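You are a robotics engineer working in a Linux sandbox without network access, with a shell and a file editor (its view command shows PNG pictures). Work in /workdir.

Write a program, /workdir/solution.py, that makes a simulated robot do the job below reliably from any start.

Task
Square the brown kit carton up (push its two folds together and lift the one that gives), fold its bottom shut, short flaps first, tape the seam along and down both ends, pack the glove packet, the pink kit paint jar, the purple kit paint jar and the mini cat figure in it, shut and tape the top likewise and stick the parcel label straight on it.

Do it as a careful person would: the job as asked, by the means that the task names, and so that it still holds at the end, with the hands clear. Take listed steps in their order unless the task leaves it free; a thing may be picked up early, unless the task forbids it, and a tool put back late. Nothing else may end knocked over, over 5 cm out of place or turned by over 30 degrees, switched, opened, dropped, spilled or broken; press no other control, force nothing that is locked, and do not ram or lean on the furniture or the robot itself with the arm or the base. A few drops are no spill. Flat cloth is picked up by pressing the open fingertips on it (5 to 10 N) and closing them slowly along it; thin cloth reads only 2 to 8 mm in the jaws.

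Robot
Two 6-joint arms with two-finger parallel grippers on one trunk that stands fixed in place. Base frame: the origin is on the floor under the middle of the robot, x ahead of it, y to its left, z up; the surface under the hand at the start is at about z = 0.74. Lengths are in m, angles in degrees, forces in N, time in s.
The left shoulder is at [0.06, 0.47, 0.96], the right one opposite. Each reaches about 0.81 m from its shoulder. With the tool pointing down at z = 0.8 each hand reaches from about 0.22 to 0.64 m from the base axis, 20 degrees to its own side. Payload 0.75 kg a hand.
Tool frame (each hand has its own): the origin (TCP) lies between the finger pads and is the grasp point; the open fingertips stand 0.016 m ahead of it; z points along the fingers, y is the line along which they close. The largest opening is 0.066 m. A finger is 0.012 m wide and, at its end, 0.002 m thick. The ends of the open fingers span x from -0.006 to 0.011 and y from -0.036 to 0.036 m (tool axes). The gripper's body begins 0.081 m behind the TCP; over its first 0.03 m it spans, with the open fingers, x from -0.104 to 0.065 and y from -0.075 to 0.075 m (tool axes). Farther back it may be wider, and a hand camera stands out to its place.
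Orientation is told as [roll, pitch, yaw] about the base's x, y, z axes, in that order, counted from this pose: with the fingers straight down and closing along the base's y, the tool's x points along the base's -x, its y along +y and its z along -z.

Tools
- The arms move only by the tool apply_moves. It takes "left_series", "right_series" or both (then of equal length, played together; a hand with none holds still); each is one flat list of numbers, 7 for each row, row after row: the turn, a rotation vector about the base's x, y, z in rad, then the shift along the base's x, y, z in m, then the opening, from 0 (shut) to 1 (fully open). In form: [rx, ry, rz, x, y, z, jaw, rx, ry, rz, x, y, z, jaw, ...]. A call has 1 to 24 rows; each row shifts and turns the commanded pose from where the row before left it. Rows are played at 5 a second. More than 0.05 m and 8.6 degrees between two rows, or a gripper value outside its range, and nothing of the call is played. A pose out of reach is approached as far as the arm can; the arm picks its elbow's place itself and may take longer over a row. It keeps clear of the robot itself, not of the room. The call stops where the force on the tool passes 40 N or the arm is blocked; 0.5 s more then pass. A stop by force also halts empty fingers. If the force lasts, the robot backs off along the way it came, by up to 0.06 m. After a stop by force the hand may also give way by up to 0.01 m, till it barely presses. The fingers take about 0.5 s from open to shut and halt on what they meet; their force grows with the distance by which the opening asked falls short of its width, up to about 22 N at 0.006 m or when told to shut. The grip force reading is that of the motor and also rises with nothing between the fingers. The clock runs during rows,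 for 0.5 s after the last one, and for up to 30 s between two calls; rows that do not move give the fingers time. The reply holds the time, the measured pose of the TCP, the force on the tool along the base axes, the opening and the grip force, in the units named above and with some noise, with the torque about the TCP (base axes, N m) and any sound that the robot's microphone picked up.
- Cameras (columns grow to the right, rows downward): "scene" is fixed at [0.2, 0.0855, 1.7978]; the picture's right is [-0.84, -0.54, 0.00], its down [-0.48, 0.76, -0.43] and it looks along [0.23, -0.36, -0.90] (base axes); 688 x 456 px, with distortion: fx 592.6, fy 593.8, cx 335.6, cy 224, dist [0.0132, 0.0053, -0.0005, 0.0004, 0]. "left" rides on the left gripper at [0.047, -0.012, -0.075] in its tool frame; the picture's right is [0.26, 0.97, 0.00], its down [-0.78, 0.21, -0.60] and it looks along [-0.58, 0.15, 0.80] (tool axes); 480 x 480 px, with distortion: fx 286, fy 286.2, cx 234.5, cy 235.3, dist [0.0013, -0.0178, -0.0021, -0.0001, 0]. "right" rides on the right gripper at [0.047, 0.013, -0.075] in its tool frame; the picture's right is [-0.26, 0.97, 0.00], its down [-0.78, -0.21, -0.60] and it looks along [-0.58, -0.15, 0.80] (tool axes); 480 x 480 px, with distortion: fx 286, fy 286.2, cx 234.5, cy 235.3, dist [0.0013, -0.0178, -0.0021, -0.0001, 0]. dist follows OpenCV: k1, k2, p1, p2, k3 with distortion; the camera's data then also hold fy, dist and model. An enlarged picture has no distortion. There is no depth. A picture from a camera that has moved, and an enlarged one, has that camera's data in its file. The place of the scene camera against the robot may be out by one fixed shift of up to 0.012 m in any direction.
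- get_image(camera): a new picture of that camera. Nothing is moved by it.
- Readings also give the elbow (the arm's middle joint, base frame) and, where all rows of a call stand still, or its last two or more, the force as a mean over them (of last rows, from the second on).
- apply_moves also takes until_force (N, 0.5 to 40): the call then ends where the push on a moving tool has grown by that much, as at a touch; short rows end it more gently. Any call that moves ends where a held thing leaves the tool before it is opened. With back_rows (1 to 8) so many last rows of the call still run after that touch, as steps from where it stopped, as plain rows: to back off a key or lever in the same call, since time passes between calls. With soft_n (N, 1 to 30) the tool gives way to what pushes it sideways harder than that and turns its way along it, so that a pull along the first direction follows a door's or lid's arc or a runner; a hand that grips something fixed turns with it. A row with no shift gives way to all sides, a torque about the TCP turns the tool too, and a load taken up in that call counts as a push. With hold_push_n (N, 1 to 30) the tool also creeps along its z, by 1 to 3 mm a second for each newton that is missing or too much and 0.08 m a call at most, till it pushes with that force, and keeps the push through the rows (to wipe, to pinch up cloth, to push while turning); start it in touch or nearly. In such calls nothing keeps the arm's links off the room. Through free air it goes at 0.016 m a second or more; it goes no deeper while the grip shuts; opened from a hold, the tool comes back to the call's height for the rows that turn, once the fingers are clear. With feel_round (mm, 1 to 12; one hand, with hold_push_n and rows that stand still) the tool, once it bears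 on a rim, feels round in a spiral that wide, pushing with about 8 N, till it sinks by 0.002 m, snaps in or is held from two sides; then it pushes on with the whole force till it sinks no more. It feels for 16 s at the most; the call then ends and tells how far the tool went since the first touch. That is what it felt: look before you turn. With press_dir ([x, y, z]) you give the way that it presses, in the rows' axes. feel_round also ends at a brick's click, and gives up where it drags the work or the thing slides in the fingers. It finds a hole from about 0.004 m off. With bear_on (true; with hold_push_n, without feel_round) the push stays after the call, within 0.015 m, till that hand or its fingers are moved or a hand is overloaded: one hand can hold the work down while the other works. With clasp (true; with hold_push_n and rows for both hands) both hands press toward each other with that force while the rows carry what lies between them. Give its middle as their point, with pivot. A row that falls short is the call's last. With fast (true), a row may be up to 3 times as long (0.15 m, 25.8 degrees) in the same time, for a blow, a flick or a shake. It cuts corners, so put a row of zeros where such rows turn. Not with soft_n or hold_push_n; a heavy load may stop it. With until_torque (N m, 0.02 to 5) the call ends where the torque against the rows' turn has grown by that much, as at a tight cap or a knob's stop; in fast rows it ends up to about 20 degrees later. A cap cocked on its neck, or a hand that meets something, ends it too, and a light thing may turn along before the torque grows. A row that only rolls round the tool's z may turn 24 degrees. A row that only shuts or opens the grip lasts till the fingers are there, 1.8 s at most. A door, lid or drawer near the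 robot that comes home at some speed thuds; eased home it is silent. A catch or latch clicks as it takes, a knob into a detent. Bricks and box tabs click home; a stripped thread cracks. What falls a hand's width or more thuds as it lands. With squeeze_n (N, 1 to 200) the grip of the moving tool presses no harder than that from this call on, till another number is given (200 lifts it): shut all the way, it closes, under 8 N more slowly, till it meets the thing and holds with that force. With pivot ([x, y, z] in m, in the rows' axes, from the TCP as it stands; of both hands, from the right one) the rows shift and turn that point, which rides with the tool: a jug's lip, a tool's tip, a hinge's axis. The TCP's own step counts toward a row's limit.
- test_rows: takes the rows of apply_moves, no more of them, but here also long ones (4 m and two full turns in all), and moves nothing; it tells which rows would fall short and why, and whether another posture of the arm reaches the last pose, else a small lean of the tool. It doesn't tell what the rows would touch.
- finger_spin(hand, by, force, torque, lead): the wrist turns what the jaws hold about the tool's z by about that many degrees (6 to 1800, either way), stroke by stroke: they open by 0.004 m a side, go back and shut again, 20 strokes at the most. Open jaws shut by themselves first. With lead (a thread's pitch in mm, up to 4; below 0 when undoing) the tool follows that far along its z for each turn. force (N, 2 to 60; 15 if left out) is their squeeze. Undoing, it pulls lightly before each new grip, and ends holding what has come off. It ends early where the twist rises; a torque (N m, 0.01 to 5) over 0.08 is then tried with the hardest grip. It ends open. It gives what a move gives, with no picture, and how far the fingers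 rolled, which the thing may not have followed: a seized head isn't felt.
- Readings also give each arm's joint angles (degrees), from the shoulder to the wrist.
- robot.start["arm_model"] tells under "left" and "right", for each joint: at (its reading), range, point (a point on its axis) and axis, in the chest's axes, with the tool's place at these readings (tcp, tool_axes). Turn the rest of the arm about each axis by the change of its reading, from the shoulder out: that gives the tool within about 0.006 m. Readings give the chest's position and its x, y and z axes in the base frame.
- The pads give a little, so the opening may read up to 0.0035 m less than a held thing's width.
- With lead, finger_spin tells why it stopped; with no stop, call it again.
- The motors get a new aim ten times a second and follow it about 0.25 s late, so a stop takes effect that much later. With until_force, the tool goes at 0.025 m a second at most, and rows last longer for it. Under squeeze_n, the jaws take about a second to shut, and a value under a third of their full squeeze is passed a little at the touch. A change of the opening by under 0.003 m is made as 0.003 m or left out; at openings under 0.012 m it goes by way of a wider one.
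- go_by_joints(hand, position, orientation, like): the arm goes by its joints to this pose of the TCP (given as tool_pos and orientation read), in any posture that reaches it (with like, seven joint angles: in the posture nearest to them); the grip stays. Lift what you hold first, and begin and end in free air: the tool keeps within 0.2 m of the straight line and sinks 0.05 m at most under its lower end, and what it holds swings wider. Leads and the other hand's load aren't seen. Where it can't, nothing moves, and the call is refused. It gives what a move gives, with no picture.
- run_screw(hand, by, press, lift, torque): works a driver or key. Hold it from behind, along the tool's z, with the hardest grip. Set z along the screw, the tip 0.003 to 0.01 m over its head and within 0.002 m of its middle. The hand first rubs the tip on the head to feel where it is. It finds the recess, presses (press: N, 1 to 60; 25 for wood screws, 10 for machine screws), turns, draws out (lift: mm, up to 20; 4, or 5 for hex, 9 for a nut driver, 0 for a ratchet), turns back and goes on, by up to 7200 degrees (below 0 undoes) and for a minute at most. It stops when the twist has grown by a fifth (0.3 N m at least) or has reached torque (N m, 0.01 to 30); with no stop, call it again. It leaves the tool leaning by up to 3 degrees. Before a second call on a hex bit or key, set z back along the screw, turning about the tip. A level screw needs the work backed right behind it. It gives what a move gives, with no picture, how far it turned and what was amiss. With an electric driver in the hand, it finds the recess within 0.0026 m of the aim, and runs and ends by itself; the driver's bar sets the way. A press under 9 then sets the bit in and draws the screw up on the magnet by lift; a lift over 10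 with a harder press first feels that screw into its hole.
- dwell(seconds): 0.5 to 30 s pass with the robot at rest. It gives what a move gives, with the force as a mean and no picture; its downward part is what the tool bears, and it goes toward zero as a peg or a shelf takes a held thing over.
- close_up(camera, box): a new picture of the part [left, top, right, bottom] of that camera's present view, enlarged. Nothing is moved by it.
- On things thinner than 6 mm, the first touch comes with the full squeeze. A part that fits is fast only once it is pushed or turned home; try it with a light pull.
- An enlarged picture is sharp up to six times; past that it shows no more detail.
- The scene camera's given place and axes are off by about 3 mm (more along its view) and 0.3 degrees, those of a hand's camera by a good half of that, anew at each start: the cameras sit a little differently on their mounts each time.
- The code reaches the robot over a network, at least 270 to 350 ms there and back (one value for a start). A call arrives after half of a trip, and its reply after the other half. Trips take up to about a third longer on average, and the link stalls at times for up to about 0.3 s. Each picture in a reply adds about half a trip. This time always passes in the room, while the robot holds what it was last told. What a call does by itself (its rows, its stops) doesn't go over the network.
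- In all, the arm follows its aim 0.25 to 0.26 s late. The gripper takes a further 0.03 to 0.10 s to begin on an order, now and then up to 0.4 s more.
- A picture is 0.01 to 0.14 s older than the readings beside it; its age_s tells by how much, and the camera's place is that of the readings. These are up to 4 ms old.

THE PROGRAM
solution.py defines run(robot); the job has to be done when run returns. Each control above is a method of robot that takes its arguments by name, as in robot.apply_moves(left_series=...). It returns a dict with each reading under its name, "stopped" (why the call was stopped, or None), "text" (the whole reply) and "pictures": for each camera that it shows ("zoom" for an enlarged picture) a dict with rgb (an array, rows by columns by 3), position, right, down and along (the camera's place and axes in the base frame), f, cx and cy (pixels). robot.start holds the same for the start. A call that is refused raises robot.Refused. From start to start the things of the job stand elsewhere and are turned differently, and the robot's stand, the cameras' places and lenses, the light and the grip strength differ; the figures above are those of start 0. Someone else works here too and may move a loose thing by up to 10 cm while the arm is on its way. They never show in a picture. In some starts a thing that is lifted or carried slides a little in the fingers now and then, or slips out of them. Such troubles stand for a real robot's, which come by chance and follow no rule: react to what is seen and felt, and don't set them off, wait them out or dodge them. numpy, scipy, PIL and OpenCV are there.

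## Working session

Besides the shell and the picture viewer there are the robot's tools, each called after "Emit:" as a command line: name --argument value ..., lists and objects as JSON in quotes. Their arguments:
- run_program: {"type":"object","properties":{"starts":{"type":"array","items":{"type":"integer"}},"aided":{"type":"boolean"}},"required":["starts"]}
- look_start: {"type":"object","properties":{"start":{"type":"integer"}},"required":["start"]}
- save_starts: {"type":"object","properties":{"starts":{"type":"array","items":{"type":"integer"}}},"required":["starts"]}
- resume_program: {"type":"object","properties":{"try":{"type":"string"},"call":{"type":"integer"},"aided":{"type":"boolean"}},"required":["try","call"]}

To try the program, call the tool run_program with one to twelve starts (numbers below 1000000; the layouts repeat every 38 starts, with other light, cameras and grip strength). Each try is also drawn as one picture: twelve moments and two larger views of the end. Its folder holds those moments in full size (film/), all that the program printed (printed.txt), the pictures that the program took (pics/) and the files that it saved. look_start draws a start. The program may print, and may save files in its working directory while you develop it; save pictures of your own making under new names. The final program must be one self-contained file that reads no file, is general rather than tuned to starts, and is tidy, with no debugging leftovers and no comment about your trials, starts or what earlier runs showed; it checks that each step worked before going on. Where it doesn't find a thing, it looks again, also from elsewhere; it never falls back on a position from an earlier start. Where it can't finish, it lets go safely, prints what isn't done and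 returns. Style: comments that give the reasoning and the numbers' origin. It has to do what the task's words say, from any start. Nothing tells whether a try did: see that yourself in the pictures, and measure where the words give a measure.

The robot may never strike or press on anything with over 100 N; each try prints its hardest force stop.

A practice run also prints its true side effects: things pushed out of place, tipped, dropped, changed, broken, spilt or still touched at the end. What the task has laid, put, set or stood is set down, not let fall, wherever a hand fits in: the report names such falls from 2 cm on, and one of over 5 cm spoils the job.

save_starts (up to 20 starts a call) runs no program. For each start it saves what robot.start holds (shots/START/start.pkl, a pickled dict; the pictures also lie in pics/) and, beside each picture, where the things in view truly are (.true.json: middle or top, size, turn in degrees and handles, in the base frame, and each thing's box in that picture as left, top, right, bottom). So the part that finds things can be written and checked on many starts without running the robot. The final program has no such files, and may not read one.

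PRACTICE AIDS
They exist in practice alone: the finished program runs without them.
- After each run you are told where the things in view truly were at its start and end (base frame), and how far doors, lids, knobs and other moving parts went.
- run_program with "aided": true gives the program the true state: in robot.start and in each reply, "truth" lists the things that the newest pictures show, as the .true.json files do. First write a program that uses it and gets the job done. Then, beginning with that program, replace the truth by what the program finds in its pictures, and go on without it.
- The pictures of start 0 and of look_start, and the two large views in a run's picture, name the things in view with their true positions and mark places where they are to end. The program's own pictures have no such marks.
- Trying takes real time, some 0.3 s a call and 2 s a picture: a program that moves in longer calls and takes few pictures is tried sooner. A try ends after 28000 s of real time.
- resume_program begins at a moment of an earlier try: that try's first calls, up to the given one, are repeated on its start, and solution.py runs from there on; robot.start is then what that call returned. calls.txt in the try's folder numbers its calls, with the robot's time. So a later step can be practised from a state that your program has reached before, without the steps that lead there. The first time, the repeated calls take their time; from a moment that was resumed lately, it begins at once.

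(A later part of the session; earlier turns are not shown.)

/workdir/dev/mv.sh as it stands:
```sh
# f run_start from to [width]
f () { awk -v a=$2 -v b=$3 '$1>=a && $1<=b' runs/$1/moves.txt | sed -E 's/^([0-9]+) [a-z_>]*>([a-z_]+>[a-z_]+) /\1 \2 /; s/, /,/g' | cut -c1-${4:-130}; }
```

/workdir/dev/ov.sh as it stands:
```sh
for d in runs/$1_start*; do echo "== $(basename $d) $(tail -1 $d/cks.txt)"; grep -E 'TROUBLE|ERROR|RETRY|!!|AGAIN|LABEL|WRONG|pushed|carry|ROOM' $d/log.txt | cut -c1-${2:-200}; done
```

```bash
cd /workdir; sh dev/ov.sh 122 2>&1 | cut -c1-260 | head -150
```

```text
== 122_start114 put_back 1088 1991
40 carry left glov False [340, 306, 753] lean 0
56 !!  row 1 (left ): the held thing left the tool make_room>clear_table>carry>travel
75 AGAIN glove packet [422, 139, 753] [0, -1, 0]
75 carry left glov False [340, 306, 753] lean 0
125 AGAIN cat figure [366, -2, 778] [0, -2, -1]
125 carry left cat  False [532, 294, 778] lean 0
819 RETRY Trying again, as the left hand has shut on something. <lambda>>fold_long>bend>travel>travel
1088 LABEL ([-3, -29, 1], -1, 0)
== 122_start116 put_back 968 1728
713 !!  ["left  out of reach: row 1 (row 1: the arm can't take that pose from this posture; short by 0.0 m and 3.0 degrees)"] seal>insist>fold_long>let_go
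968 LABEL ([1, -34, 2], 1, 0)
== 122_start119 put_back 954 1742
595 AGAIN cat figure [481, 273, 778] [-2, -1, 4]
595 carry left cat  False [315, -32, 781] lean 8
954 LABEL ([-2, -29, 1], -1, 0)
== 122_start123 put_back 1021 1879
1021 LABEL ([-2, -30, 2], -1, 0)
== 122_start127 put_back 1017 1836
48 !!  row 3 (left ): the held thing left the tool make_room>clear_table>carry>travel
67 AGAIN glove packet [421, 85, 753] [1, -1, -1]
67 carry left glov False [376, 450, 753] lean 0
653 AGAIN cat figure [577, 422, 778] [3, -4, -3]
653 carry left cat  False [323, -31, 781] lean 8
1017 LABEL ([-1, -33, 2], -1, 0)
== 122_start136 put_back 1020 1780
1020 LABEL ([-3, -30, 1], -1, 0)
== 122_start14 put_back 1032 1884
1032 LABEL ([-1, -30, 2], 0, 0)
== 122_start142 put_back 1043 1893
35 ROOM (0, 0.1)
600 !!  row 6 (left ): the held thing left the tool fill>pack>carry>travel
618 AGAIN pink jar [378, 389, 765] [-4, -2]
618 carry left pink False [360, -25, 768] lean 8
1018 LABEL ([-2, -35, 1], 0, 0)
== 122_start147 put_back 1171 2067
35 ROOM (0.035, 0)
51 AGAIN cat figure [393, 170, 778] [0, -1, 0]
51 carry left cat  False [316, 282, 778] lean 0
164 pushed [-1, -1, 0] -2
568 RETRY Trying again, as the tape does not stick to the end of the carton. step>tape>tape>tape_up
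1171 LABEL ([-3, -32, 2], -2, 0)
== 122_start150 put_back 1023 1795
58 carry left purp False [532, 450, 765] lean 8
1023 LABEL ([-4, -31, 2], -1, 0)
== 122_start30 take_label 1065 1923
35 ROOM (0.19, 0)
108 AGAIN cat figure [307, -2, 778] [1, -3, 0]
108 carry left cat  False [532, 282, 778] lean 0
162 pushed [2, 22, 0] -5
543 !!  row 7 (right ): the held thing left the tool seal>tape_end>insist>return_gun>travel
544 RETRY Trying again, as the tape gun has slipped out of the fingers. step>return_gun>check_gun
560 AGAIN tape gun [461, -433, 769] [-2, 0, 1]
1034 !!  row 7 (right ): the held thing left the tool seal>tape_end>insist>return_gun>travel
1035 RETRY Trying again, as the tape gun has slipped out of the fingers. step>return_gun>check_gun
1051 AGAIN tape gun [458, -745, 769] ?
1051 RETRY Trying again, as the right hand cannot reach [ 0.46 -0.83  0.83]. <lambda>>take_gun>travel>travel
1052 RETRY Trying again, as the right hand cannot reach [ 0.46 -0.83  0.83]. <lambda>>take_gun>travel>travel
1053 RETRY Trying again, as the right hand cannot reach [ 0.46 -0.83  0.83]. <lambda>>take_gun>travel>travel
TROUBLE stick_label Trouble('the label is not seen to lie straight on the carton') stick_label>stick_label>check_label 
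== 122_start31 survey 35 68
35 ROOM (0.035, 0)
95 AGAIN cat figure [489, -64, 778] [-3, -2, 0]
95 carry left cat  False [532, 282, 778] lean 34
116 AGAIN cat figure [489, -65, 778] [-3, -2, 0]
116 carry left cat  False [532, 282, 778] lean 34
142 AGAIN cat figure [487, -65, 778] [-3, -2, 4]
142 carry left cat  False [532, 282, 778] lean 34
164 AGAIN cat figure [487, -65, 778] [-3, -2, 4]
164 carry left cat  False [532, 282, 778] lean 34
189 AGAIN cat figure [486, -65, 778] [-4, -2, 4]
189 carry left cat  False [532, 282, 778] lean 34
211 AGAIN cat figure [486, -66, 778] [-4, -1, 4]
211 carry left cat  False [532, 282, 778] lean 34
231 AGAIN cat figure [486, -67, 778] [-3, -2, 5]
231 carry left cat  False [532, 282, 778] lean 34
252 AGAIN cat figure [486, -67, 778] [-3, -2, 5]
252 carry left cat  False [532, 282, 778] lean 34
273 AGAIN cat figure [487, -67, 778] [-3, -2, 5]
273 carry left cat  False [532, 282, 778] lean 34
298 AGAIN cat figure [487, -67, 778] [-3, -2, 5]
298 carry left cat  False [532, 282, 778] lean 34
321 AGAIN cat figure [487, -67, 778] [-3, -1, 4]
321 carry left cat  False [532, 282, 778] lean 34
340 AGAIN cat figure [487, -67, 778] [-3, -1, 4]
340 carry left cat  False [532, 282, 778] lean 34
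359 AGAIN cat figure [487, -67, 778] [-3, -1, 4]
359 carry left cat  False [532, 282, 778] lean 34
378 AGAIN cat figure [487, -68, 778] [-3, -1, 4]
378 carry left cat  False [532, 282, 778] lean 34
TROUBLE make_room Trouble('the table cannot be cleared for the carton') make_room>clear_table 
```

```bash
cd /workdir; wc src/*.py; cat src/h_pack.py
```

```text
   279   1589  10998 src/a_geom.py
   298   1973  15440 src/b_motion.py
   283   2046  14469 src/c_vision.py
    88    684   4666 src/d_carton.py
   308   2411  19383 src/e_eyes.py
   128   1050   7974 src/f_sight.py
   239   1884  14520 src/g_fold.py
   178   1541  11095 src/h_pack.py
   246   1703  13566 src/i_tape.py
   251   2006  15090 src/j_open.py
   283   1790  15544 src/k_job.py
   180   1020  13991 src/x_dev.py
  2761  19697 156736 total
# ---------------------------------------------------------------- packing
# The short flaps sweep through both ends of the carton when they are pressed in. Only the flat
# packet may lie there; the jars and the cat stand in a row across the middle. The packet goes
# in tilted by 15 degrees, which keeps the hand's rail off the short flap above it.

FLOOR = -HEIGHT - 0.0005  # in the middle; the short flaps raise it by a board at the ends
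# The places are those for a packet at the near end; the row keeps 9 mm away from it.
PLACES = {
    PACKET: [pose((0.046, y, FLOOR + BOARD + 0.0195), rot(Y, -15) @ rot(Z, 90)) for y in (0.012, -0.012)],
    PINK: [pose((-0.009, 0.047, FLOOR + 0.025), rot(Z, yaw)) for yaw in (90, 70, 110)],
    PURPLE: [pose((-0.009, -0.047, FLOOR + 0.025), rot(Z, yaw)) for yaw in (90, 70, 110)],
    CAT: [pose((-0.004, 0, FLOOR + 0.0385))]}
# How far over its middle each is held, and the squeeze in N; the packet is of thin card.
HOLDS = {PACKET: (0.013, 7), PINK: (0.019, 14), PURPLE: (0.019, 14), CAT: (0.0275, 10)}
PARKED = 0.17  # the work on the carton stays to the right of this y


class Packer(Folder):
    def plan_carry(self, side, name, goals, exact, anyhow=False):
        """The tool's poses at both ends and the goal, for the best way to bring a thing to one of
        these goals; None if there is none. The packet has to be gripped across its width. So has
        the cat if that can be done, as its head tends to squirt out of other grips."""
        frame, size, boxes = self.places[name], SIZES[name], self.around([name])
        yaws = (0, 180) if name == PACKET or name == CAT and not anyhow else range(0, 360, 10)
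        leans = (0, 8, -8, 16, -16, 24, -24) + (34, -34, 44, -44, 54, -54, 62, -62) * anyhow
        turns = (0, 180) if exact else range(0, 360, 30)
        if any(map(toppled, goals)):
            yaws, turns, leans = (90, 270), (90, 270), (90, -90, 105, -105, 75, -75, 120, -120)
        elif toppled(frame):  # the hand takes it aslant and leans the other way to stand it up
            yaws, leans = (90, 270), (45, -45, 35, -35, 55, -55, 65, -65) * anyhow
        picks = [frame @ pose(R=rot(Z, yaw)) for yaw in yaws]
        puts = [goal @ pose(R=rot(Z, turn)) for goal in goals for turn in turns]
        # Only between the jars do the fingertips have to stay that high on the cat.
        height = HOLDS[name][0] - 0.007 * (name == CAT and not exact)
        plans, least = [], 0.003 if exact or anyhow else 0.008
        for lean in leans:
            way = rot(Y, lean) @ -Z
            spot = (height - 0.003) * Z - 0.009 * way if toppled(frame) else (height + (1e-4 * abs(lean) if abs(lean) < 50 else -0.004)) * Z
            hold = tool(spot, way, Y)
            rate = lambda frames, rise, width: self.rate(side, [[shifted(K @ hold, rise * Z), K @ hold] for K in frames], boxes, width)
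            room, pick = rate(picks, 0.07, OPENING if len(yaws) > 2 else min(size[1] + 0.018, OPENING))
            if room > least:
                room_there, put = rate(puts, 0.1, size[1] + 0.008)
                if room_there > least:
                    goal = puts[put] @ inv(picks[pick]) @ frame
                    plans.append((min(room, room_there, 0.0095) - 1e-4 * abs(lean), picks[pick] @ hold, puts[put] @ hold, goal))
                    if min(room, room_there) >= 0.0095:
                        break
        return max(plans, key=lambda plan: plan[0])[1:] if plans else None

    def descend(self, side, T, speed=0.08):
        """Goes straight to T from a settled pose, and tells whether nothing was in the way."""
        free = self.move({side: T}, speed=speed) and norm(self.arms[side].lag) < 0.009
        if free:
            self.settle(side, tries=2)
        return free

    def pick(self, side, name, T):
        """Takes a thing with the tool at T, as corrected by a last look, and tells whether it has it."""
        arm, size = self.arms[side], SIZES[name]
        self.travel(side, shifted(T, 0.07 * Z), self.around(), OPENING if size[1] > 0.04 else 0.056)
        self.settle(side)
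        correction = self.check_place(side, name)
        if correction is None or not self.can_follow(side, [shifted(correction @ T, rise * Z) for rise in (0.07, 0.035, 0)]):
            return False
        T = correction @ T
        self.move({side: shifted(T, 0.045 * Z)})
        self.settle(side)
        if self.descend(side, T):
            self.grip(side, 0, rest=3, squeeze_n=HOLDS[name][1])
            # The pads give by up to 3.5 mm. A round thing that reads narrower is about to squirt out.
            if -0.0045 < arm.width - size[1] < 0.011 and self.shift(side, 0.07 * Z) and arm.width > 0.02:
                arm.load = at(inv(T) @ self.places.pop(name), box_points(size))
                return True
        self.release(side, OPENING)
        self.find_again(name)
        return False

    def rise_clear(self, side):
        """Lifts the load over its neighbours, as the arm sags when it sets out sideways."""
        arm = self.arms[side]
        heights = [(self.room(side, self.around()).clearance(q), rise) for rise in (0, 0.02, 0.04)
                   for q in [arm.joints_for(shifted(arm.goal, rise * Z), 0.002)] if q is not None]
        rise = max(heights, key=lambda height: min(height[0], 0.025) - 0.1 * height[1], default=(0, 0))[1]
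        return not rise or self.shift(side, rise * Z)

    def release(self, side, width):
        """The fingers open wide only when they are over the neighbours, before the hand goes up."""
        arm = self.arms[side]
        arm.load = np.zeros((0, 3))
        self.grip(side, min(arm.width + 0.011, width), rest=2)
        self.shift(side, 0.007 * Z)
        self.grip(side, width)
        self.shift(side, 0.11 * Z if arm.goal[2, 3] < 0.83 else 0.03 * Z)

    def carry(self, side, name, plan, aside=0 * X):
        """Tries to bring a thing to its goal, and tells whether it was set down there. Where
        something is in the way, it tries again that much aside."""
        arm, start, (pick, put, goal) = self.arms[side], self.places[name], plan
        if not self.pick(side, name, pick):
            return False
        above = shifted(put, (0.115 if self.boxed(goal) else 0.06) * Z)
        try:
            held = self.rise_clear(side) and self.travel(side, above, self.around())
        except Trouble:  # it goes back to where it came from
            held, above, put, goal = True, arm.goal, pick, start
        if held:
            for k in range(3):
                self.settle(side)
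                held = self.descend(side, shifted(put, k * aside + 0.01 * Z))
                if held or arm.width < 0.02 or k == 2:
                    break
                self.move({side: shifted(above, (k + 1) * aside)}, speed=0.08)
            held = held and self.move({side: shifted(put, k * aside - 0.001 * Z)}, speed=0.03)
        held = held and arm.width > 0.02
        self.places[name] = goal if held and toppled(goal) else standing(
            *(goal if held else arm.tcp)[:2, 3], TABLE + SIZES[name][2] / 2, heading(goal[:3, 0]) * (name in (PACKET, CAT)))
        self.release(side, min(max(arm.width, 0.03) + 0.02, OPENING))
        if not held:
            self.find_again(name)
        return held

    def boxed(self, frame):
        return isinstance(self.box, Box) and (np.abs(at(inv(self.box.frame), frame[:3, 3]))[:2] < (LENGTH / 2, WIDTH / 2)).all()

    def plan_parking(self, side, name, reserved=()):
        """A way to a spot that lies on the table and leaves a finger's room round the thing: on the
        left, or for the right hand in the middle, from where the left one takes it on."""
        xs = np.arange(0.28, 0.61, 0.012)
        xs, ys = (xs, np.arange(0.45, PARKED + 0.005, -0.012)) if side == 'left' else (xs[:9:2], np.arange(0.04, -0.09, -0.02))
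        frame, others, reach = self.places[name], self.around([name]) + list(reserved), max(SIZES[name][:2]) / 2
        margin = lambda x, y: min(x - self.front, self.left_edge - y)
        spots = [pose((x, y, TABLE + SIZES[name][2] / 2)) for y in ys for x in xs
                 if margin(x, y) > reach + 0.014 and gap(vec(x, y, TABLE + 0.005)[None], others) > reach + 0.028]
        if name == CAT:  # should it topple, it must not fall off the table
            spots.sort(key=lambda spot: -min(margin(*spot[:2, 3]), 0.075))
        if not toppled(frame):
            return self.plan_carry(side, name, spots[:5], False) or self.plan_carry(side, name, spots[:5], False, True)
        # A toppled cat may be stood up where it lies. Where the hand can't get at its head for that, it is
        # first laid elsewhere, across the left arm's reach.
        here = [pose((*frame[:2, 3], TABLE + SIZES[name][2] / 2))] * bool(not self.boxed(frame) and margin(*frame[:2, 3]) > 0.075)
        lying = [standing(*spot[:2], TABLE + SIZES[name][1] / 2, heading(spot - SHOULDER['left']) + turn) @ pose(R=CAT_RESTS[1])
                 for spot in (spot[:3, 3] for spot in spots) if gap(spot[None], others) > 0.07 for turn in (20, 160)]
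        return self.plan_carry(side, name, spots[:4] + here, False, True) or self.plan_carry(side, name, lying[:10], False, True)

    def clear_table(self, reserved):
        """Parks the things to pack on the left, out of the carton's way and clear of these boxes."""
        def in_way(name):
            return self.places[name][1, 3] < PARKED or gap(at(self.places[name], box_points(SIZES[name])), reserved) < 0.015

        for _ in range(16):
            names = sorted(filter(in_way, HOLDS), key=lambda name: -self.places[name][1, 3])
            plans = ((side, name, self.plan_parking(side, name, reserved)) for side in HANDS for name in (names if side == 'left' else names[::-1]))
            side, name, plan = next((choice for choice in plans if choice[2]), (None,) * 3)
            if not names:
                return
            if plan is None:
                break
            self.carry(side, name, plan)
            if side == 'right' or self.places[name][1, 3] < PARKED:
                self.go_home(side)
        raise Trouble('the table cannot be cleared for the carton')

    def pack(self):
        ends = [self.box.frame @ pose(R=rot(Z, turn)) for turn in (180, 0)]
        for name, places in PLACES.items():
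            for _ in range(7):
                # What can't be gripped as it has to go in is first put where it can. What has
                # slipped into the carton is taken up again, as it may lie in the flaps' way.
                plan = (self.plan_carry('left', name, [end @ place for end in ends for place in places], True)
                        or self.plan_parking('left', name))
                if plan is None or self.carry('left', name, plan, -0.004 * ends[0][:3, 0]) and self.boxed(self.places[name]):
                    break
            if not self.boxed(self.places[name]):
                raise Trouble(f'the {name} cannot be put in')
            ends = [max(ends, key=lambda end: at(inv(end), self.places[name][:3, 3])[0])]
            del self.places[name]
```

```bash
cd /workdir; . dev/mv.sh; f 122_start31 76 120 | cut -c1-220; cat src/b_motion.py
```

```text
80 carry>pick L[0,-2,3]w55.9 R[-5,0,1]w65.9 [337,-183,739] h-61.8 a2.0
84 pick>descend L[0,-1,5]w55.9 R[-5,0,2]w65.9 [337,-183,739] h-61.8 a2.0
89 release>shift L[-1,2,-10]w36.3 R[-5,0,2]w65.9 [337,-183,739] h-61.8 a2.0
91 release>shift L[-2,1,-10]w65.9 R[-5,0,2]w65.9 [337,-183,740] h-61.7 a2.0
101 carry>pick L[-1,1,0]w57.3 R[1,1,0]w65.9 [337,-183,739] h-61.8 a2.0
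102 pick>descend L[-2,0,-1]w57.3 R[1,1,0]w65.9 [337,-183,739] h-61.8 a2.0
106 release>shift L[1,2,-9]w36.7 R[1,1,0]w65.9 [337,-183,739] h-61.8 a2.0
108 release>shift L[1,0,-8]w65.7 R[1,1,0]w65.9 [337,-183,740] h-61.7 a2.0
# ---------------------------------------------------------------- moving
# A soft joint rests short of its command by its friction and sags under the arm's weight.
# Both are added to the command beforehand. The figures, in degrees, are fits of commanded
# against read joint angles; the sag's are per metre of lever of the elbow, wrist and TCP.

FRICTION = vec(0.2, 1.03, 0.48, 0.32, 0.26, 0.27)
SAG = np.array([[0, 0, 0], [1.66, 0.88, 1.53], [0, 1.55, -0.48], [0, 0, 3.25], [0, 0, 0.9], [0, 0, 0]])
OPENING = 0.066
HOME = {'left': tool((0.28, 0.27, 1.03), -Z, rot(Z, -30) @ Y), 'right': tool((0.28, -0.42, 1.03), -Z, Y)}


class Arm:
    def __init__(self, side, reading):
        self.side = side
        self.zero = np.zeros(6)  # true minus read joint angles
        self.base = np.eye(4)  # takes the shoulder from its nominal place to its true one
        self.bias = np.zeros(6)  # tracking error that friction and sag don't explain
        self.way = np.zeros(6)  # the way each joint last moved, -1 to 1
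        self.jaw = 1.0
        self.load = np.zeros((0, 3))  # points on what the hand holds, in the tool's frame
        self.lost = False  # whether the robot's own aim is known only roughly
        self.read(reading)
        self.restart()

    def read(self, reading):
        get = lambda name: np.array(reading[self.side + '_' + name], float)
        R = Rotation.from_euler('xyz', get('orientation'), degrees=True).as_matrix() @ DOWN
        self.read_pose = pose(get('tool_pos'), R)
        self.q = np.delete(get('joint angles'), 2)
        self.force = get('wrist_force')
        self.width = float(get('grip_width'))

    def restart(self):
        """Takes the robot's own aim to lie where the tool is."""
        self.sent, self.aim = self.read_pose, self.q

    def true_pose(self, q):
        return self.base @ fk(self.side, q + self.zero)

    @property
    def tcp(self):
        return self.true_pose(self.q)

    @property
    def goal(self):
        return self.true_pose(self.aim)

    @property
    def lag(self):
        """How far the tool is held off its goal."""
        return self.tcp[:3, 3] - self.goal[:3, 3]

    @property
    def stiffness(self):
        """In N/m, for a push from below; the shoulder gives most, at about 150 N m/rad."""
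        return 150 / norm((self.goal[:3, 3] - SHOULDER[self.side])[:2]) ** 2

    def joints_for(self, T, give=1e-6):
        q = ik(self.side, inv(self.base) @ T, give)
        return None if q is None else q - self.zero

    def sag(self, q):
        T, elbow, wrist, axes = links(self.side, q)
        pivots = np.array([SHOULDER[self.side]] * 2 + [elbow] + [wrist] * 3)
        levers = [-np.cross(axes, p - pivots)[:, 2] for p in (elbow, wrist, T[:3, 3])]
        return (SAG * np.transpose(levers)).sum(1)

    def command(self, q):
        """The pose to ask for so that the joints go on from their last aim to q."""
        self.way = np.clip(self.way + (q - self.aim) / 0.15, -1, 1)
        self.aim = q
        return fk(self.side, q + FRICTION * self.way - self.sag(q) - self.bias)


class Body:
    regaining = False

    def __init__(self, robot):
        self.robot = robot
        self.heard = []
        self.arms = {side: Arm(side, robot.start) for side in HANDS}
        self.left, self.right = self.arms['left'], self.arms['right']

    def call(self, name, **arguments):
        reply = getattr(self.robot, name)(**arguments)
        self.heard += re.findall('rip|snap|thud', ' '.join(re.findall('heard:.*', reply['text'])))
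        if 'left_tool_pos' in reply:
            for arm in self.arms.values():
                arm.read(reply)
        return reply

    def play(self, tracks, jaws=None, rest=0, **options):
        """Plays lists of joint angles, one row each, and tells whether they ran to their end."""
        for side, jaw in (jaws or {}).items():
            self.arms[side].jaw = float(np.clip(jaw / OPENING, 0, 1))
        arms = [self.arms[side] for side in HANDS if side in tracks or side in (jaws or {})]
        count = max([len(track) for track in tracks.values()] + [1])
        rows = []
        for i in range(count):
            poses = [arm.command(tracks[arm.side][i]) if arm.side in tracks else arm.sent for arm in arms]
            steps = [np.r_[turn_between(arm.sent, T), T[:3, 3] - arm.sent[:3, 3]] for arm, T in zip(arms, poses)]
            parts = int(max(max(norm(s[:3]) / 0.148, norm(s[3:]) / 0.049) for s in steps)) + 1
            rows += [[s / parts for s in steps]] * parts
            for arm, T in zip(arms, poses):
                arm.sent = T
        rows += [[np.zeros(6)] * len(arms)] * rest
        for first in range(0, len(rows), 24):
            series = {arm.side + '_series': [float(a) for row in rows[first:first + 24] for a in (*row[k], arm.jaw)]
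                      for k, arm in enumerate(arms)}
            reply = self.call('apply_moves', **series, **options)
            if reply['stopped'] or 'out of reach' in reply['text']:
                self.regain(arms, reply['stopped'] or '')
                return False
        return True

    def regain(self, moved, why):
        """A call that ends early puts the aims of both arms where the tools are, and a free tool
        then sags below that. The arm that was at rest gets its old aim back."""
        aims = {arm.side: [arm.aim] for arm in self.arms.values() if arm not in moved}
        for arm in self.arms.values():
            arm.restart()
            arm.lost = True
            if arm.side + ' hand' not in why or 'held thing' in why:
                arm.sent = arm.command(arm.q)
        if aims and not self.regaining:
            self.regaining = True
            self.play(aims)
            self.regaining = False

    def move(self, paths, speed=0.15, turn=35, **options):
        """Moves the tools in step along straight lines through the poses of their paths."""
        paths = {side: [path] if isinstance(path, np.ndarray) else path for side, path in paths.items()}
        last = {side: self.arms[side].goal for side in paths}
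        tracks = {side: [self.arms[side].aim] for side in paths}
        for poses in zip(*paths.values()):
            ends = dict(zip(paths, poses))
            seconds = max(max(norm(T[:3, 3] - last[side][:3, 3]) / speed,
                              np.degrees(norm(turn_between(last[side], T))) / turn) for side, T in ends.items())
            count = max(1, int(np.ceil(5 * seconds - 0.01)))
            for side, T in ends.items():
                for i in range(count):
                    q = self.arms[side].joints_for(between(last[side], T, (i + 1) / count), 0.01)
                    if q is None or np.abs(q - tracks[side][-1]).max() > 60:
                        raise Trouble(f'the {side} hand cannot reach {np.round(T[:3, 3], 2)}')
                    tracks[side].append(q)
            last = ends
        return self.play({side: track[1:] for side, track in tracks.items()}, **options)

    def can_follow(self, side, poses):
        """Whether the hand gets through these nearby poses without its wrist having to swing round."""
        track = [self.arms[side].aim] + [self.arms[side].joints_for(T, 0.003) for T in poses]
        return all(q is not None for q in track) and np.abs(np.diff(track, axis=0)).max() < 55

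    def swing(self, side, stations, **options):
        """Moves by straight lines in joint space."""
        track = [self.arms[side].aim]
        self.arms[side].bias = np.zeros(6)  # it holds for one posture only
        for q in stations:
            way = [fk(side, p) for p in np.linspace(track[-1], q, 9)]
            length = max(norm(B[:3, 3] - A[:3, 3]) / 0.042 for A, B in zip(way, way[1:]))
            turn = max(norm(turn_between(A, B)) / 0.135 for A, B in zip(way, way[1:]))
            count = int(max(8 * length, 8 * turn, np.abs(q - track[-1]).max() / 10)) + 1
            track += list(np.linspace(track[-1], q, count + 1)[1:])
        return self.play({side: track[1:]}, **options)

    def room(self, side, boxes, width=None, beside=None):
        arm = self.arms[side]
        return Room(arm, self.arms[OTHER[side]], boxes, arm.width if width is None else width, beside)

    def travel(self, side, T, boxes, width=None):
        """Takes a hand through free air to T, round these boxes, and sets its opening on the way."""
        arm = self.arms[side]
        goal = arm.joints_for(T, 0.005)
        if goal is None:
            raise Trouble(f'the {side} hand cannot reach {np.round(T[:3, 3], 2)}')
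        if width is not None and width < arm.width - 0.01:
            self.grip(side, width)
            if not width and arm.width > 0.0015 and self.grip(side, 0, rest=4) and arm.width > 0.0015:
                raise Trouble(f'the {side} hand has shut on something')
        stations = self.room(side, boxes, width).route(arm.aim, goal)
        return self.swing(side, stations, jaws=None if width is None else {side: width})

    def rate(self, side, paths, boxes, width=0.0, beside=None, enough=0.03):
        """The room and reach left by the best of these paths, each a list of poses, and its index.
        The arm must also be able to aim 35 mm below the last pose, as it does to press."""
        arm, room = self.arms[side], self.room(side, boxes, width, beside)
        ranked = []
        for index, path in enumerate(paths):
            track = [arm.joints_for(T) for T in path + [shifted(path[-1], -0.035 * Z)]]
            if all(q is not None for q in track) and np.abs(np.diff(track, axis=0)).max() < 90:
                del track[-1]
                reach = min(slack(side, q + arm.zero) for q in track)
                # Among paths with equal room, those that are easily reached come first.
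                bonus = 0.1 * min(reach, 0.06) - 2e-5 * np.abs(track[0] - arm.aim).sum()
                ranked.append((min(reach, enough), bonus, index, track))
        best, choice = -1, (-1, None)
        for score, bonus, index, track in sorted(ranked, key=lambda r: -r[0] - r[1]):
            for q in track[::-1]:
                if score + bonus > best:
                    score = min(score, room.clearance(q))
            if score + bonus > best:
                best, choice = score + bonus, (score, index)
        return choice

    def best(self, side, make, options, boxes, width=0.0, beside=None, steps=()):
        """The option for which make gives the path with the most room. Where that is under 15 mm,
        the option's numbers are then varied by these steps for as long as it helps."""
        room, way = -1, None
        for _ in range(8):
            options = list(options)
            more, index = self.rate(side, [make(*option) for option in options], boxes, width, beside)
            if more < room + 0.0003:
                break
            room, way = more, options[index]
            options = [np.add(way, change) for change in product(*[{-step, 0, step} for step in steps]) if steps and room < 0.015]
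        if room < 0:
            raise Trouble(f'the {side} hand has no room')
        return way

    def prefer(self, side, make, groups, *setting):
        """The best option from the first of these groups that leaves 8 mm, or else the most room."""
        groups = [list(group) for group in groups]
        group = max(groups, key=lambda group: self.rate(side, [make(*option) for option in group], *setting, enough=0.008)[0])
        return self.best(side, make, group, *setting)

    def jump(self, side, q):
        """Goes by the robot's own planner, if that agrees; it also makes the aim known exactly."""
        arm = self.arms[side]
        before = arm.aim
        T = arm.command(q)
        angles = Rotation.from_matrix(T[:3, :3] @ DOWN).as_euler('xyz', degrees=True)
        try:
            self.call('go_by_joints', hand=side, position=T[:3, 3].tolist(), orientation=angles.tolist(),
                      like=np.insert(q, 2, 0).tolist())
        except self.robot.Refused:
            arm.aim = before
            return False
        arm.sent, arm.lost = T, False
        return True

    def settle(self, *sides, within=0.002, tries=3):
        """Takes out what is left of the tracking error. The tools have to be free of contact."""
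        for _ in range(tries):
            arms = [self.arms[side] for side in sides]
            arms = [arm for arm in arms if norm(arm.lag) > within or norm(turn_between(arm.tcp, arm.goal)) > 0.02]
            if not arms:
                return
            for arm in arms:
                error = arm.q - arm.aim
                off = np.abs(error) > 0.12
                arm.bias = np.clip(arm.bias + off * error * np.where(error * arm.way < 0, 1, 0.7), -4, 4)
                arm.way = np.where(off, -np.sign(error), arm.way)
            self.play({arm.side: [arm.aim] for arm in arms})

    def trace(self, paths, most=None, speed=0.05, give_up=np.inf):
        """Follows paths under a light load: each step adds what the tool fell short by in the
        one before, up to about 10 N, so that the force stays small where something is in the way."""
        extra = {side: np.zeros(3) for side in paths}
        for poses in zip(*paths.values()):
            free = self.move({side: shifted(T, extra[side]) for side, T in zip(paths, poses)}, speed=speed)
            if not free or max(norm(self.arms[side].lag) for side in paths) > give_up:
                return False
            for side, T in zip(paths, poses):
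                extra[side] = extra[side] + 0.8 * (T[:3, 3] - self.arms[side].tcp[:3, 3])
                extra[side] *= min(1, (most or np.clip(10 / self.arms[side].stiffness, 0.012, 0.025)) / max(norm(extra[side]), 1e-9))
        return True

    def grip(self, side, width, **options):
        return self.play({}, jaws={side: width}, **options)

    def shift(self, side, by, **options):
        return self.move({side: shifted(self.arms[side].goal, by)}, **options)

    def back_off(self, *sides, by=0.04, astride=False):
        """Goes up and back, which needs less reach than straight up, or else as the joints allow.
        Fingers that are astride something stay in its plane."""
        def end(arm):
            T = arm.goal
            up, back = Z - astride * T[2, 1] * T[:3, 1], -T[:3, 2]
            ends = [shifted(T, length * unit(way)) for length in (by, 0.7 * by, 0.4 * by) for way in (up + back, back, up)]
            return next((end for end in ends if arm.joints_for(end, 0.005) is not None), T)

        self.move({side: end(self.arms[side]) for side in sides}, speed=0.1)

    def lower(self, sides, force=3.5, most=0.045):
        """Goes down in small steps until each hand bears with about that force. Gives the least
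        height that was reached; after a stop the robot may have backed off from there."""
        arms = [self.arms[side] for side in sides]
        wanted = {arm: arm.lag[2] + max(force / arm.stiffness, 0.002) for arm in arms}
        floor, least = {arm: arm.goal[2, 3] - most for arm in arms}, arms[0].tcp[2, 3]
        while arms:
            steps = {arm: np.clip(wanted[arm] - arm.lag[2] + 0.0005, 0.002, 0.012) for arm in arms}
            free = self.move({arm.side: shifted(arm.goal, -steps[arm] * Z) for arm in arms}, speed=0.04)
            least = min(least, arms[0].tcp[2, 3])
            arms = [arm for arm in arms if free and arm.lag[2] < wanted[arm] and arm.goal[2, 3] > floor[arm]]
        return least
```

```bash
cd /workdir; grep -n "CAT" src/c_vision.py src/d_carton.py src/e_eyes.py src/f_sight.py | cut -c1-220; ls runs 2>/dev/null | tail -3; ls -d */ | head -30; cat dev/lib.py | head -60
```

```text
src/e_eyes.py:3:PACKET, PINK, PURPLE, CAT = 'glove packet', 'pink jar', 'purple jar', 'cat figure'
src/e_eyes.py:5:SIZES = {PACKET: (0.09, 0.048, 0.026), PINK: (0.048, 0.048, 0.05), PURPLE: (0.048, 0.048, 0.05), CAT: (0.048, 0.031, 0.077),
src/e_eyes.py:42:CAT_PARTS = np.array([[(0, 1.5, 17), (18, 14.7, 14.5)], [(0, 0.5, -9), (13.5, 12.5, 14)], [(0, -11.5, 14), (6, 5, 4)]]
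src/e_eyes.py:45:CAT_RESTS = [np.eye(3), rot(X, -90)]  # on its feet or on its back; on its face it looks much the same
src/e_eyes.py:47:SURE = {PINK: 0.5, PURPLE: 0.5, PACKET: 0.33, FEEDER: 0.4, EMPTY: 0.33, GUN: 0.33, CAT: 0.28, LEAFLET: 0.2}
src/e_eyes.py:185:        if name == CAT:
src/e_eyes.py:186:            return self.match_cat(views, near, radius, allowed, [CAT_RESTS[rest] for rest in fallen])
src/e_eyes.py:201:            return np.min([(np.abs(at(inv(T), points)) - np.divide(size, 2))[..., :2].max(-1) for T, size in self.around([CAT])], 0) > 0.008
src/e_eyes.py:206:            parts = np.stack([CAT_PARTS[:, 0] @ R.T, np.abs(CAT_PARTS[:, 1] @ R.T)], 1)
src/e_eyes.py:207:            half = np.abs(R[2]) @ SIZES[CAT] / 2
src/e_eyes.py:231:        for name in (LEAFLET, FEEDER, GUN, PINK, PURPLE, PACKET, CAT):
src/e_eyes.py:263:                            for radius in (0.02, 0.11)[:2 - (name == CAT)]), key=lambda match: match[0])
src/e_eyes.py:264:        if score >= SURE[name] * (1.25 if name == CAT else 1):  # a faint match of the cat may be 1 cm off
122_start150
122_start30
122_start31
dev/
exp/
old/
pics/
runs/
shots/
src/
src_old/
start0/
v/
import glob as _g
for _f in sorted(_g.glob('/workdir/src/[a-x]_*.py')): exec(compile(open(_f).read(),_f,'exec'))
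np.set_printoptions(precision=3,suppress=True,linewidth=170)
exec(open('/workdir/dev/data.py').read())
```

```bash
cd /workdir; cat src/k_job.py
```

```text
# ---------------------------------------------------------------- the job
# The gun reaches both ends and the seam only with the carton near one place and heading. It is
# turned over where both hands meet its long walls head on, and packed where the left hand
# comes down into it upright.

TAPING = (0.36, -0.115, 125)
CLASP = 0.078  # how far below the shut bottom the hands hold the carton: level with its weight
LABEL_LENGTH, LABEL_SPOT = 0.114, vec(0, -0.032, BOARD)  # beside the seam, as the leaflet shows

LABEL = LOOKS[FEEDER][2][:2]
HANGING = pose(LABEL_SPOT + vec(-0.008, 0, 0.072), rot(Y, -35) @ rot(Z, 90))  # the label as it is held over its spot


class Job(Opener):
    label_hold, label_fix = None, np.eye(4)

    def short_shut(self, *names, spare=0):
        """The long flaps jam on short ones that rest at 86 degrees or less."""
        return min(self.box.flaps[name] for name in names) > 88 + spare

    def begin_bottom(self):
        if isinstance(self.box, Tube):
            self.stand_up(self.work_place(UPSIDE_DOWN)[1])
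        else:
            self.pinch('right', 'left')
        if self.box.flaps['near'] < 30:
            # Pushed next to the wall that is held, the first flap squares the carton instead of shearing it.
            self.box.frame = self.box.frame @ pose(-X * sin(self.box.skew) * WIDTH / 2)
            self.box.skew = 0
            # The held flap is bent outward, or the short one would jam on it as the carton gives.
            self.move({'right': self.box.hinge('left', -8) @ inv(self.box.hinge('left', self.box.flaps['left'])) @ self.right.goal})
            self.box.flaps['left'] = -8
            self.fold('left', 'near', [0, 15, 30, 45, 60, 75, 90, 100], 0.063, (15, 5), -0.055 * Y)
        self.fold_short('left', 'near', 162, -0.03 * Y)
        self.let_go('right')
        self.box.flaps['left'] = 0

    def shut_bottom(self):
        def far():
            self.pinch('left', 'right', leans=(-24, -12, -34))
            self.fold_short('right', 'far', 157)
            self.let_go('left')

        # The first flap comes back up by 10 degrees when the second one is pressed in.
        self.insist(self.begin_bottom, lambda: isinstance(self.box, Box) and self.short_shut('near', spare=8), 'a short bottom flap does not stay shut')
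        self.insist(far, lambda: self.short_shut('far'), 'a short bottom flap does not stay shut')

    def station(self, z):
        """The place for taping, as near the middle as the things on the table let the carton turn."""
        x, ring = max(TAPING[0], self.front + 0.09), 0.142 * RING
        places = [standing(x - nearer, TAPING[1] - aside, z, TAPING[2]) for aside in (0, 0.015, 0.03, 0.05) for nearer in (0, 0.015)]
        return max(places, key=lambda K: min(gap(ring + (*K[:2, 3], TABLE + 0.03), self.things()), 0.01))

    def tape_end(self, station):
        def step():
            self.place_box(station, within=0.04)
            self.take_gun()
            self.tape()
            laid.append(True)
            self.return_gun()

        laid = []
        self.insist(step, lambda: laid and self.seam_taped(), 'the tape does not hold', 4)
        if self.gun_home is not None:  # it has slipped on its way back, and may not be needed again
            with suppress(Trouble):
                self.move_gun(self.gun_home)

    def seal(self):
        """The gun only works up the end that is far from the left arm. So the carton is turned
        round after one strip, and a second one laps over the first."""
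        station = self.station(self.box.frame[2, 3])
        self.insist(lambda: (self.place_box(station), self.fold_long()), lambda: min(self.box.flaps[name] for name in LONG) > 37,
                    'the long flaps do not fold', **dict.fromkeys(LONG, range(-70, 80, 4)))
        self.tape_end(station)
        self.box.frame = self.box.frame @ pose(R=rot(Z, 180))
        self.tape_end(station)

    def clasp(self, side, frame, pitch, off):
        """The open tool with its fingertips on a long wall; frame lies between the two hands."""
        out = SIDES[side][0]
        return frame @ fingers(out * (WIDTH / 2 + BOARD + off), -out * cos(pitch) - Z * sin(pitch), X if side == 'left' else -X)

    def flip_stations(self, frame):
        """The frames between the hands as the carton goes over, each with the fingers' pitch. They
        always point down by 12 degrees at the table, to keep the hands off it, and never by more."""
        start = frame @ pose(-CLASP * Z)
        (x, y), yaw = frame[:2, 3], heading(frame[:3, 0])
        middle = standing(x + 0.02, y, 0.92, yaw)
        end = standing(x + 0.01, y, UPRIGHT - HEIGHT + CLASP + 0.008, yaw) @ pose(R=rot(Y, 180))
        rolls = [(middle @ pose(R=rot(Y, roll)), 12 * cos(roll)) for roll in range(0, 181, 15)]
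        return [(start, 12), (shifted(start, 0.02 * Z), 12)] + rolls + [(end, -12)]

    def approach(self, side, frame):
        return [self.clasp(side, frame @ pose((rise - CLASP) * Z), 12, 0.02) for rise in (0.07, 0)]

    def flip_room(self, frame):
        stations = self.flip_stations(frame)
        paths = {side: self.approach(side, frame) + [self.clasp(side, *station, 0) for station in stations[3::3]]
                 + [self.clasp(side, *stations[-1], 0.03)] for side in HANDS}
        return min(self.rate(side, [path], self.things(), 0.06)[0] for side, path in paths.items())

    def swivel(self):
        def step():
            places = [standing(x, y, UPSIDE_DOWN, yaw) for yaw in (178, 190) for x in (0.38, 0.36, 0.34) for y in (-0.12, -0.14)]
            if max(map(self.flip_room, places)) < 0.008:
                self.park_gun()
            self.slide_box(max(places, key=lambda K: min(self.flip_room(K), 0.015)))

        self.insist(step, lambda: abs(wrap(heading(self.box.frame[:3, 0]) - 184)) < 16 and self.flip_room(self.box.frame) > 0.004,
                    'there is no room to turn the carton over', 5)

    def flip(self):
        stations = self.flip_stations(self.box.frame)
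        for side in HANDS:
            self.travel(side, self.approach(side, self.box.frame)[0], self.around(), 0.06)
        self.move({side: self.approach(side, self.box.frame)[1] for side in HANDS})
        self.settle(*HANDS)
        self.move({side: self.clasp(side, *stations[0], -0.009) for side in HANDS}, speed=0.04)
        self.move({side: [self.clasp(side, *station, -0.009) for station in stations[1:]] for side in HANDS}, speed=0.08, turn=25)
        self.lower(HANDS, 2.5, 0.02)
        self.move({side: self.clasp(side, shifted(stations[-1][0], -0.006 * Z), -12, 0.03) for side in HANDS}, speed=0.04)
        self.box = Box(standing(*stations[-1][0][:2, 3], UPRIGHT, heading(self.box.frame[:3, 0])))
        self.find_box()

    def fill(self):
        self.insist(self.splay, lambda: max(self.box.flaps[name] for name in LONG) < -35, 'the long flaps do not hang outward',
                    **dict.fromkeys(LONG, range(-72, 5, 4)))
        taping = self.station(UPRIGHT)
        self.place_box(taping, self.work_place(UPRIGHT)[1])
        self.pack()
        self.place_box(taping)

    def shut_top(self):
        def step():
            self.pinch('left', 'left')
            for name in ('far', 'near'):
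                if not self.short_shut(name):
                    self.fold_short('right', name, 152)
            self.let_go('left')

        self.insist(step, lambda: self.short_shut('far', 'near'), 'a short top flap does not stay shut')

    def on_label(self, frame, tilt, sign, aside, hanging):
        """The left tool on the free end of a label that runs along the frame's y. A hanging label
        follows the pads, so the fingers are then turned aside within their plane."""
        T = frame @ fingers(0 * X, Y * cos(tilt) - Z * sin(tilt), sign * Z)
        return turned(T, sign * T[:3, 1] if hanging else Z, aside, frame[:3, 3])

    def take_label(self):
        """Peels the label off by the end that juts out, and holds it over the carton."""
        def path(*way):
            T = self.on_label(self.places[FEEDER] @ pose((0, 0.016 - LABEL_LENGTH / 2, 0)), *way, False)
            peeled = shifted(T, 0.06 * (Z - self.places[FEEDER][:3, 1]))
            return [shifted(peeled, 0.08 * Z), peeled, shifted(T, -0.045 * T[:3, 2]), T]

        def can_lay(way):  # also if the label should turn in the fingers
            self.label_hold = way[1:]
            return all(self.can_lay(pose(R=rot(Z, turn))) for turn in (-5, 5, 0))

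        for attempt in range(5):
            groups = [list(filter(can_lay, product((20, 30), (1, -1), [aside]))) for aside in (0, -20, 20, -40, 40, -60)]
            if not attempt and max(self.rate('left', [path(*way) for way in group], self.around([FEEDER]), 0.025)[0] for group in groups) < 0.004:
                self.place_box(self.station(UPRIGHT), within=0.012)
                continue
            way = self.prefer('left', path, groups, self.around([FEEDER]), 0.025)
            self.travel('left', path(*way)[2], self.around(), 0.025)
            if self.check_place(None, FEEDER) is None:
                continue
            lifted, peeled, before, grip = path(*way)
            self.move({'left': before})
            self.settle('left')
            self.descend('left', grip, 0.04)
            self.grip('left', 0, rest=3, squeeze_n=200)
            self.move({'left': peeled}, speed=0.04)
            self.move({'left': lifted})
            self.label_hold = way[1:]
            self.left.load = at(inv(self.laying(32, 20, up=0.04)) @ self.box.frame @ HANGING, rectangle(-0.04, 0.04, -0.06, 0.06, 0, 0.012))
            self.travel('left', self.laying(32, 20, up=0.04), self.around())
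            feeder = self.places[FEEDER][:3, 3]
            if self.match(FEEDER, [self.look_down(feeder, 0.13)], feeder, 0.02)[0] < SURE[FEEDER]:
                self.places[EMPTY] = self.places.pop(FEEDER)
                return
            self.left.load = np.zeros((0, 3))
        raise Trouble('the label does not come off its feeder')

    def laying(self, angle, tilt, radius=0.096, up=0.0, back=0.0):
        """The left tool with the label rising at that angle from where its far end belongs."""
        tip = LABEL_SPOT + vec(radius * cos(angle) + back - LABEL_LENGTH / 2, 0, radius * sin(angle) + 0.003 + up)
        return self.on_label(self.box.frame @ self.label_fix @ standing(*tip, 90), tilt, *self.label_hold, True)

    def can_lay(self, fix):
        """Adopts this correction of the hand's poses over the carton, and tells whether they are reached."""
        self.label_fix = fix
        poses = [self.laying(32, 20, up=0.04), self.laying(1, 26), self.laying(1, 26, up=0.03, back=0.09)]
        return self.rate('left', [poses], self.things())[0] > 0.002

    def find_label(self, view, near):
        score = lambda T: likeness([view], LABEL, T)[0]
        offsets = product(*[np.arange(-0.024, 0.025, 0.006)] * 2, range(-20, 21, 5))
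        label = refine(score, max((slid(near, p) for p in offsets), key=score), 3)
        return score(label), label

    def aim_label(self):
        """The label may have turned in the fingers, and the carton may have been moved."""
        for _ in range(3):
            self.settle('left')
            view, frame, fix = self.look_down(self.box.frame[:3, 3], 0.22), self.box.frame, self.label_fix
            score, label = self.find_label(view, frame @ HANGING)
            sight = self.sight(view)
            box = sight.fit([self.box], {})
            if sight.believes(box) and sight.score(box) > sight.score(self.box) + 0.3:
                self.box = box
            if score > 0.35:  # its place along the carton hardly matters, and depends on how it hangs
                miss = inv(HANGING) @ inv(frame) @ label
                label = frame @ HANGING @ pose(miss[:3, 3] * X, miss[:3, :3])
                wanted = HANGING @ inv(label) @ frame @ fix
                any(self.can_lay(between(fix, wanted, share)) for share in (1, 0.6, 0.3, 0))
            T = self.laying(32, 20, up=0.04)
            if norm((T - self.left.goal)[:3, 3]) < 0.003 and norm(turn_between(T, self.left.goal)) < 0.025:
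                return
            self.travel('left', T, self.around())

    def stick_label(self):
        """The label hangs by 35 degrees, so its far end touches first and it is laid down about that.
        The right hand holds it while the left one draws its finger from the glue, and presses it on."""
        def dab(lean, aside, turn, x, rise):
            return self.box.frame @ fingers(LABEL_SPOT + vec(x, 0, rise), -(Z + Y * tan(lean) - X * tan(aside)), rot(Z, turn) @ X)

        self.aim_label()
        self.settle('left')
        self.left.load = np.zeros((0, 3))
        self.move({'left': [self.laying(*step) for step in ((32, 20, 0.094), (20, 22, 0.095), (10, 24), (1, 26))]}, speed=0.035)
        way = self.best('right', lambda *way: [dab(*way, -0.02, 0.04), dab(*way, -0.02, 0.015)],
                        product((10, 25, 35), (0, 15, 30), range(0, 360, 45)), self.around(LONG))
        self.travel('right', dab(*way, -0.02, 0.03), self.around(), 0)
        self.settle('right')
        self.move({'right': dab(*way, -0.02, -0.008)}, speed=0.04)
        self.grip('left', 0.012, rest=2)
        self.move({'left': [self.laying(1, 26, up=0.007, back=back) for back in (0.012, 0.03)]}, speed=0.02)
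        self.move({'left': self.laying(1, 26, up=0.03, back=0.09)})
        presses = [(x, rise) for x in (0.015, 0.045, -0.045) for rise in (0.015, -0.008, 0.015)]
        self.move({'right': [dab(*way, *spot) for spot in [(-0.02, 0.015)] + presses + [(-0.045, 0.05)]]}, speed=0.04)
        self.find_box()
        self.check_label()

    def check_label(self):
        spot = self.box.frame @ standing(*LABEL_SPOT, 90)
        score, label = self.find_label(self.overview, spot)
        if score < 0.25 or abs(wrap(heading(label[:3, 0]) - heading(spot[:3, 0]))) > 6:
            raise Trouble('the label is not seen to lie straight on the carton')

    def give_up(self):
        """Sets down what the hands hold and takes them out of the way, as far as that can be done."""
        def set_down():
            for side, arm in self.arms.items():
                if len(arm.load) and (side == 'left' or self.gun_home is None):
                    self.lower([side], 2, 0.25)
                    self.release(side, OPENING)

        for step in (set_down, self.withdraw, self.put_back, lambda: self.go_home(*HANDS)):
            with suppress(Exception):
                step()


def run(robot):
    job = Job(robot)
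    stages = [('finding the things', [job.survey]),
              ('squaring the carton up', [job.make_room, job.square_up]),
              ('folding its bottom shut', [job.shut_bottom]),
              ('taping the bottom', [job.seal]),
              ('packing the four things', [job.swivel, job.flip, job.fill]),
              ('shutting and taping the top', [job.shut_top, job.seal]),
              ('sticking the label on straight', [job.take_label, job.stick_label]),
              ('putting back what was moved aside', [job.put_back])]
    for done, (_, steps) in enumerate(stages):
        try:
            for step in steps:
                step()
        except Exception as trouble:  # whatever the cause, the hands have to let go
            job.give_up()
            print(f"Stopped: {trouble}. Not done: {', '.join(name for name, _ in stages[done:])}.")
            return
    print('The carton is packed, taped and labelled.')
```

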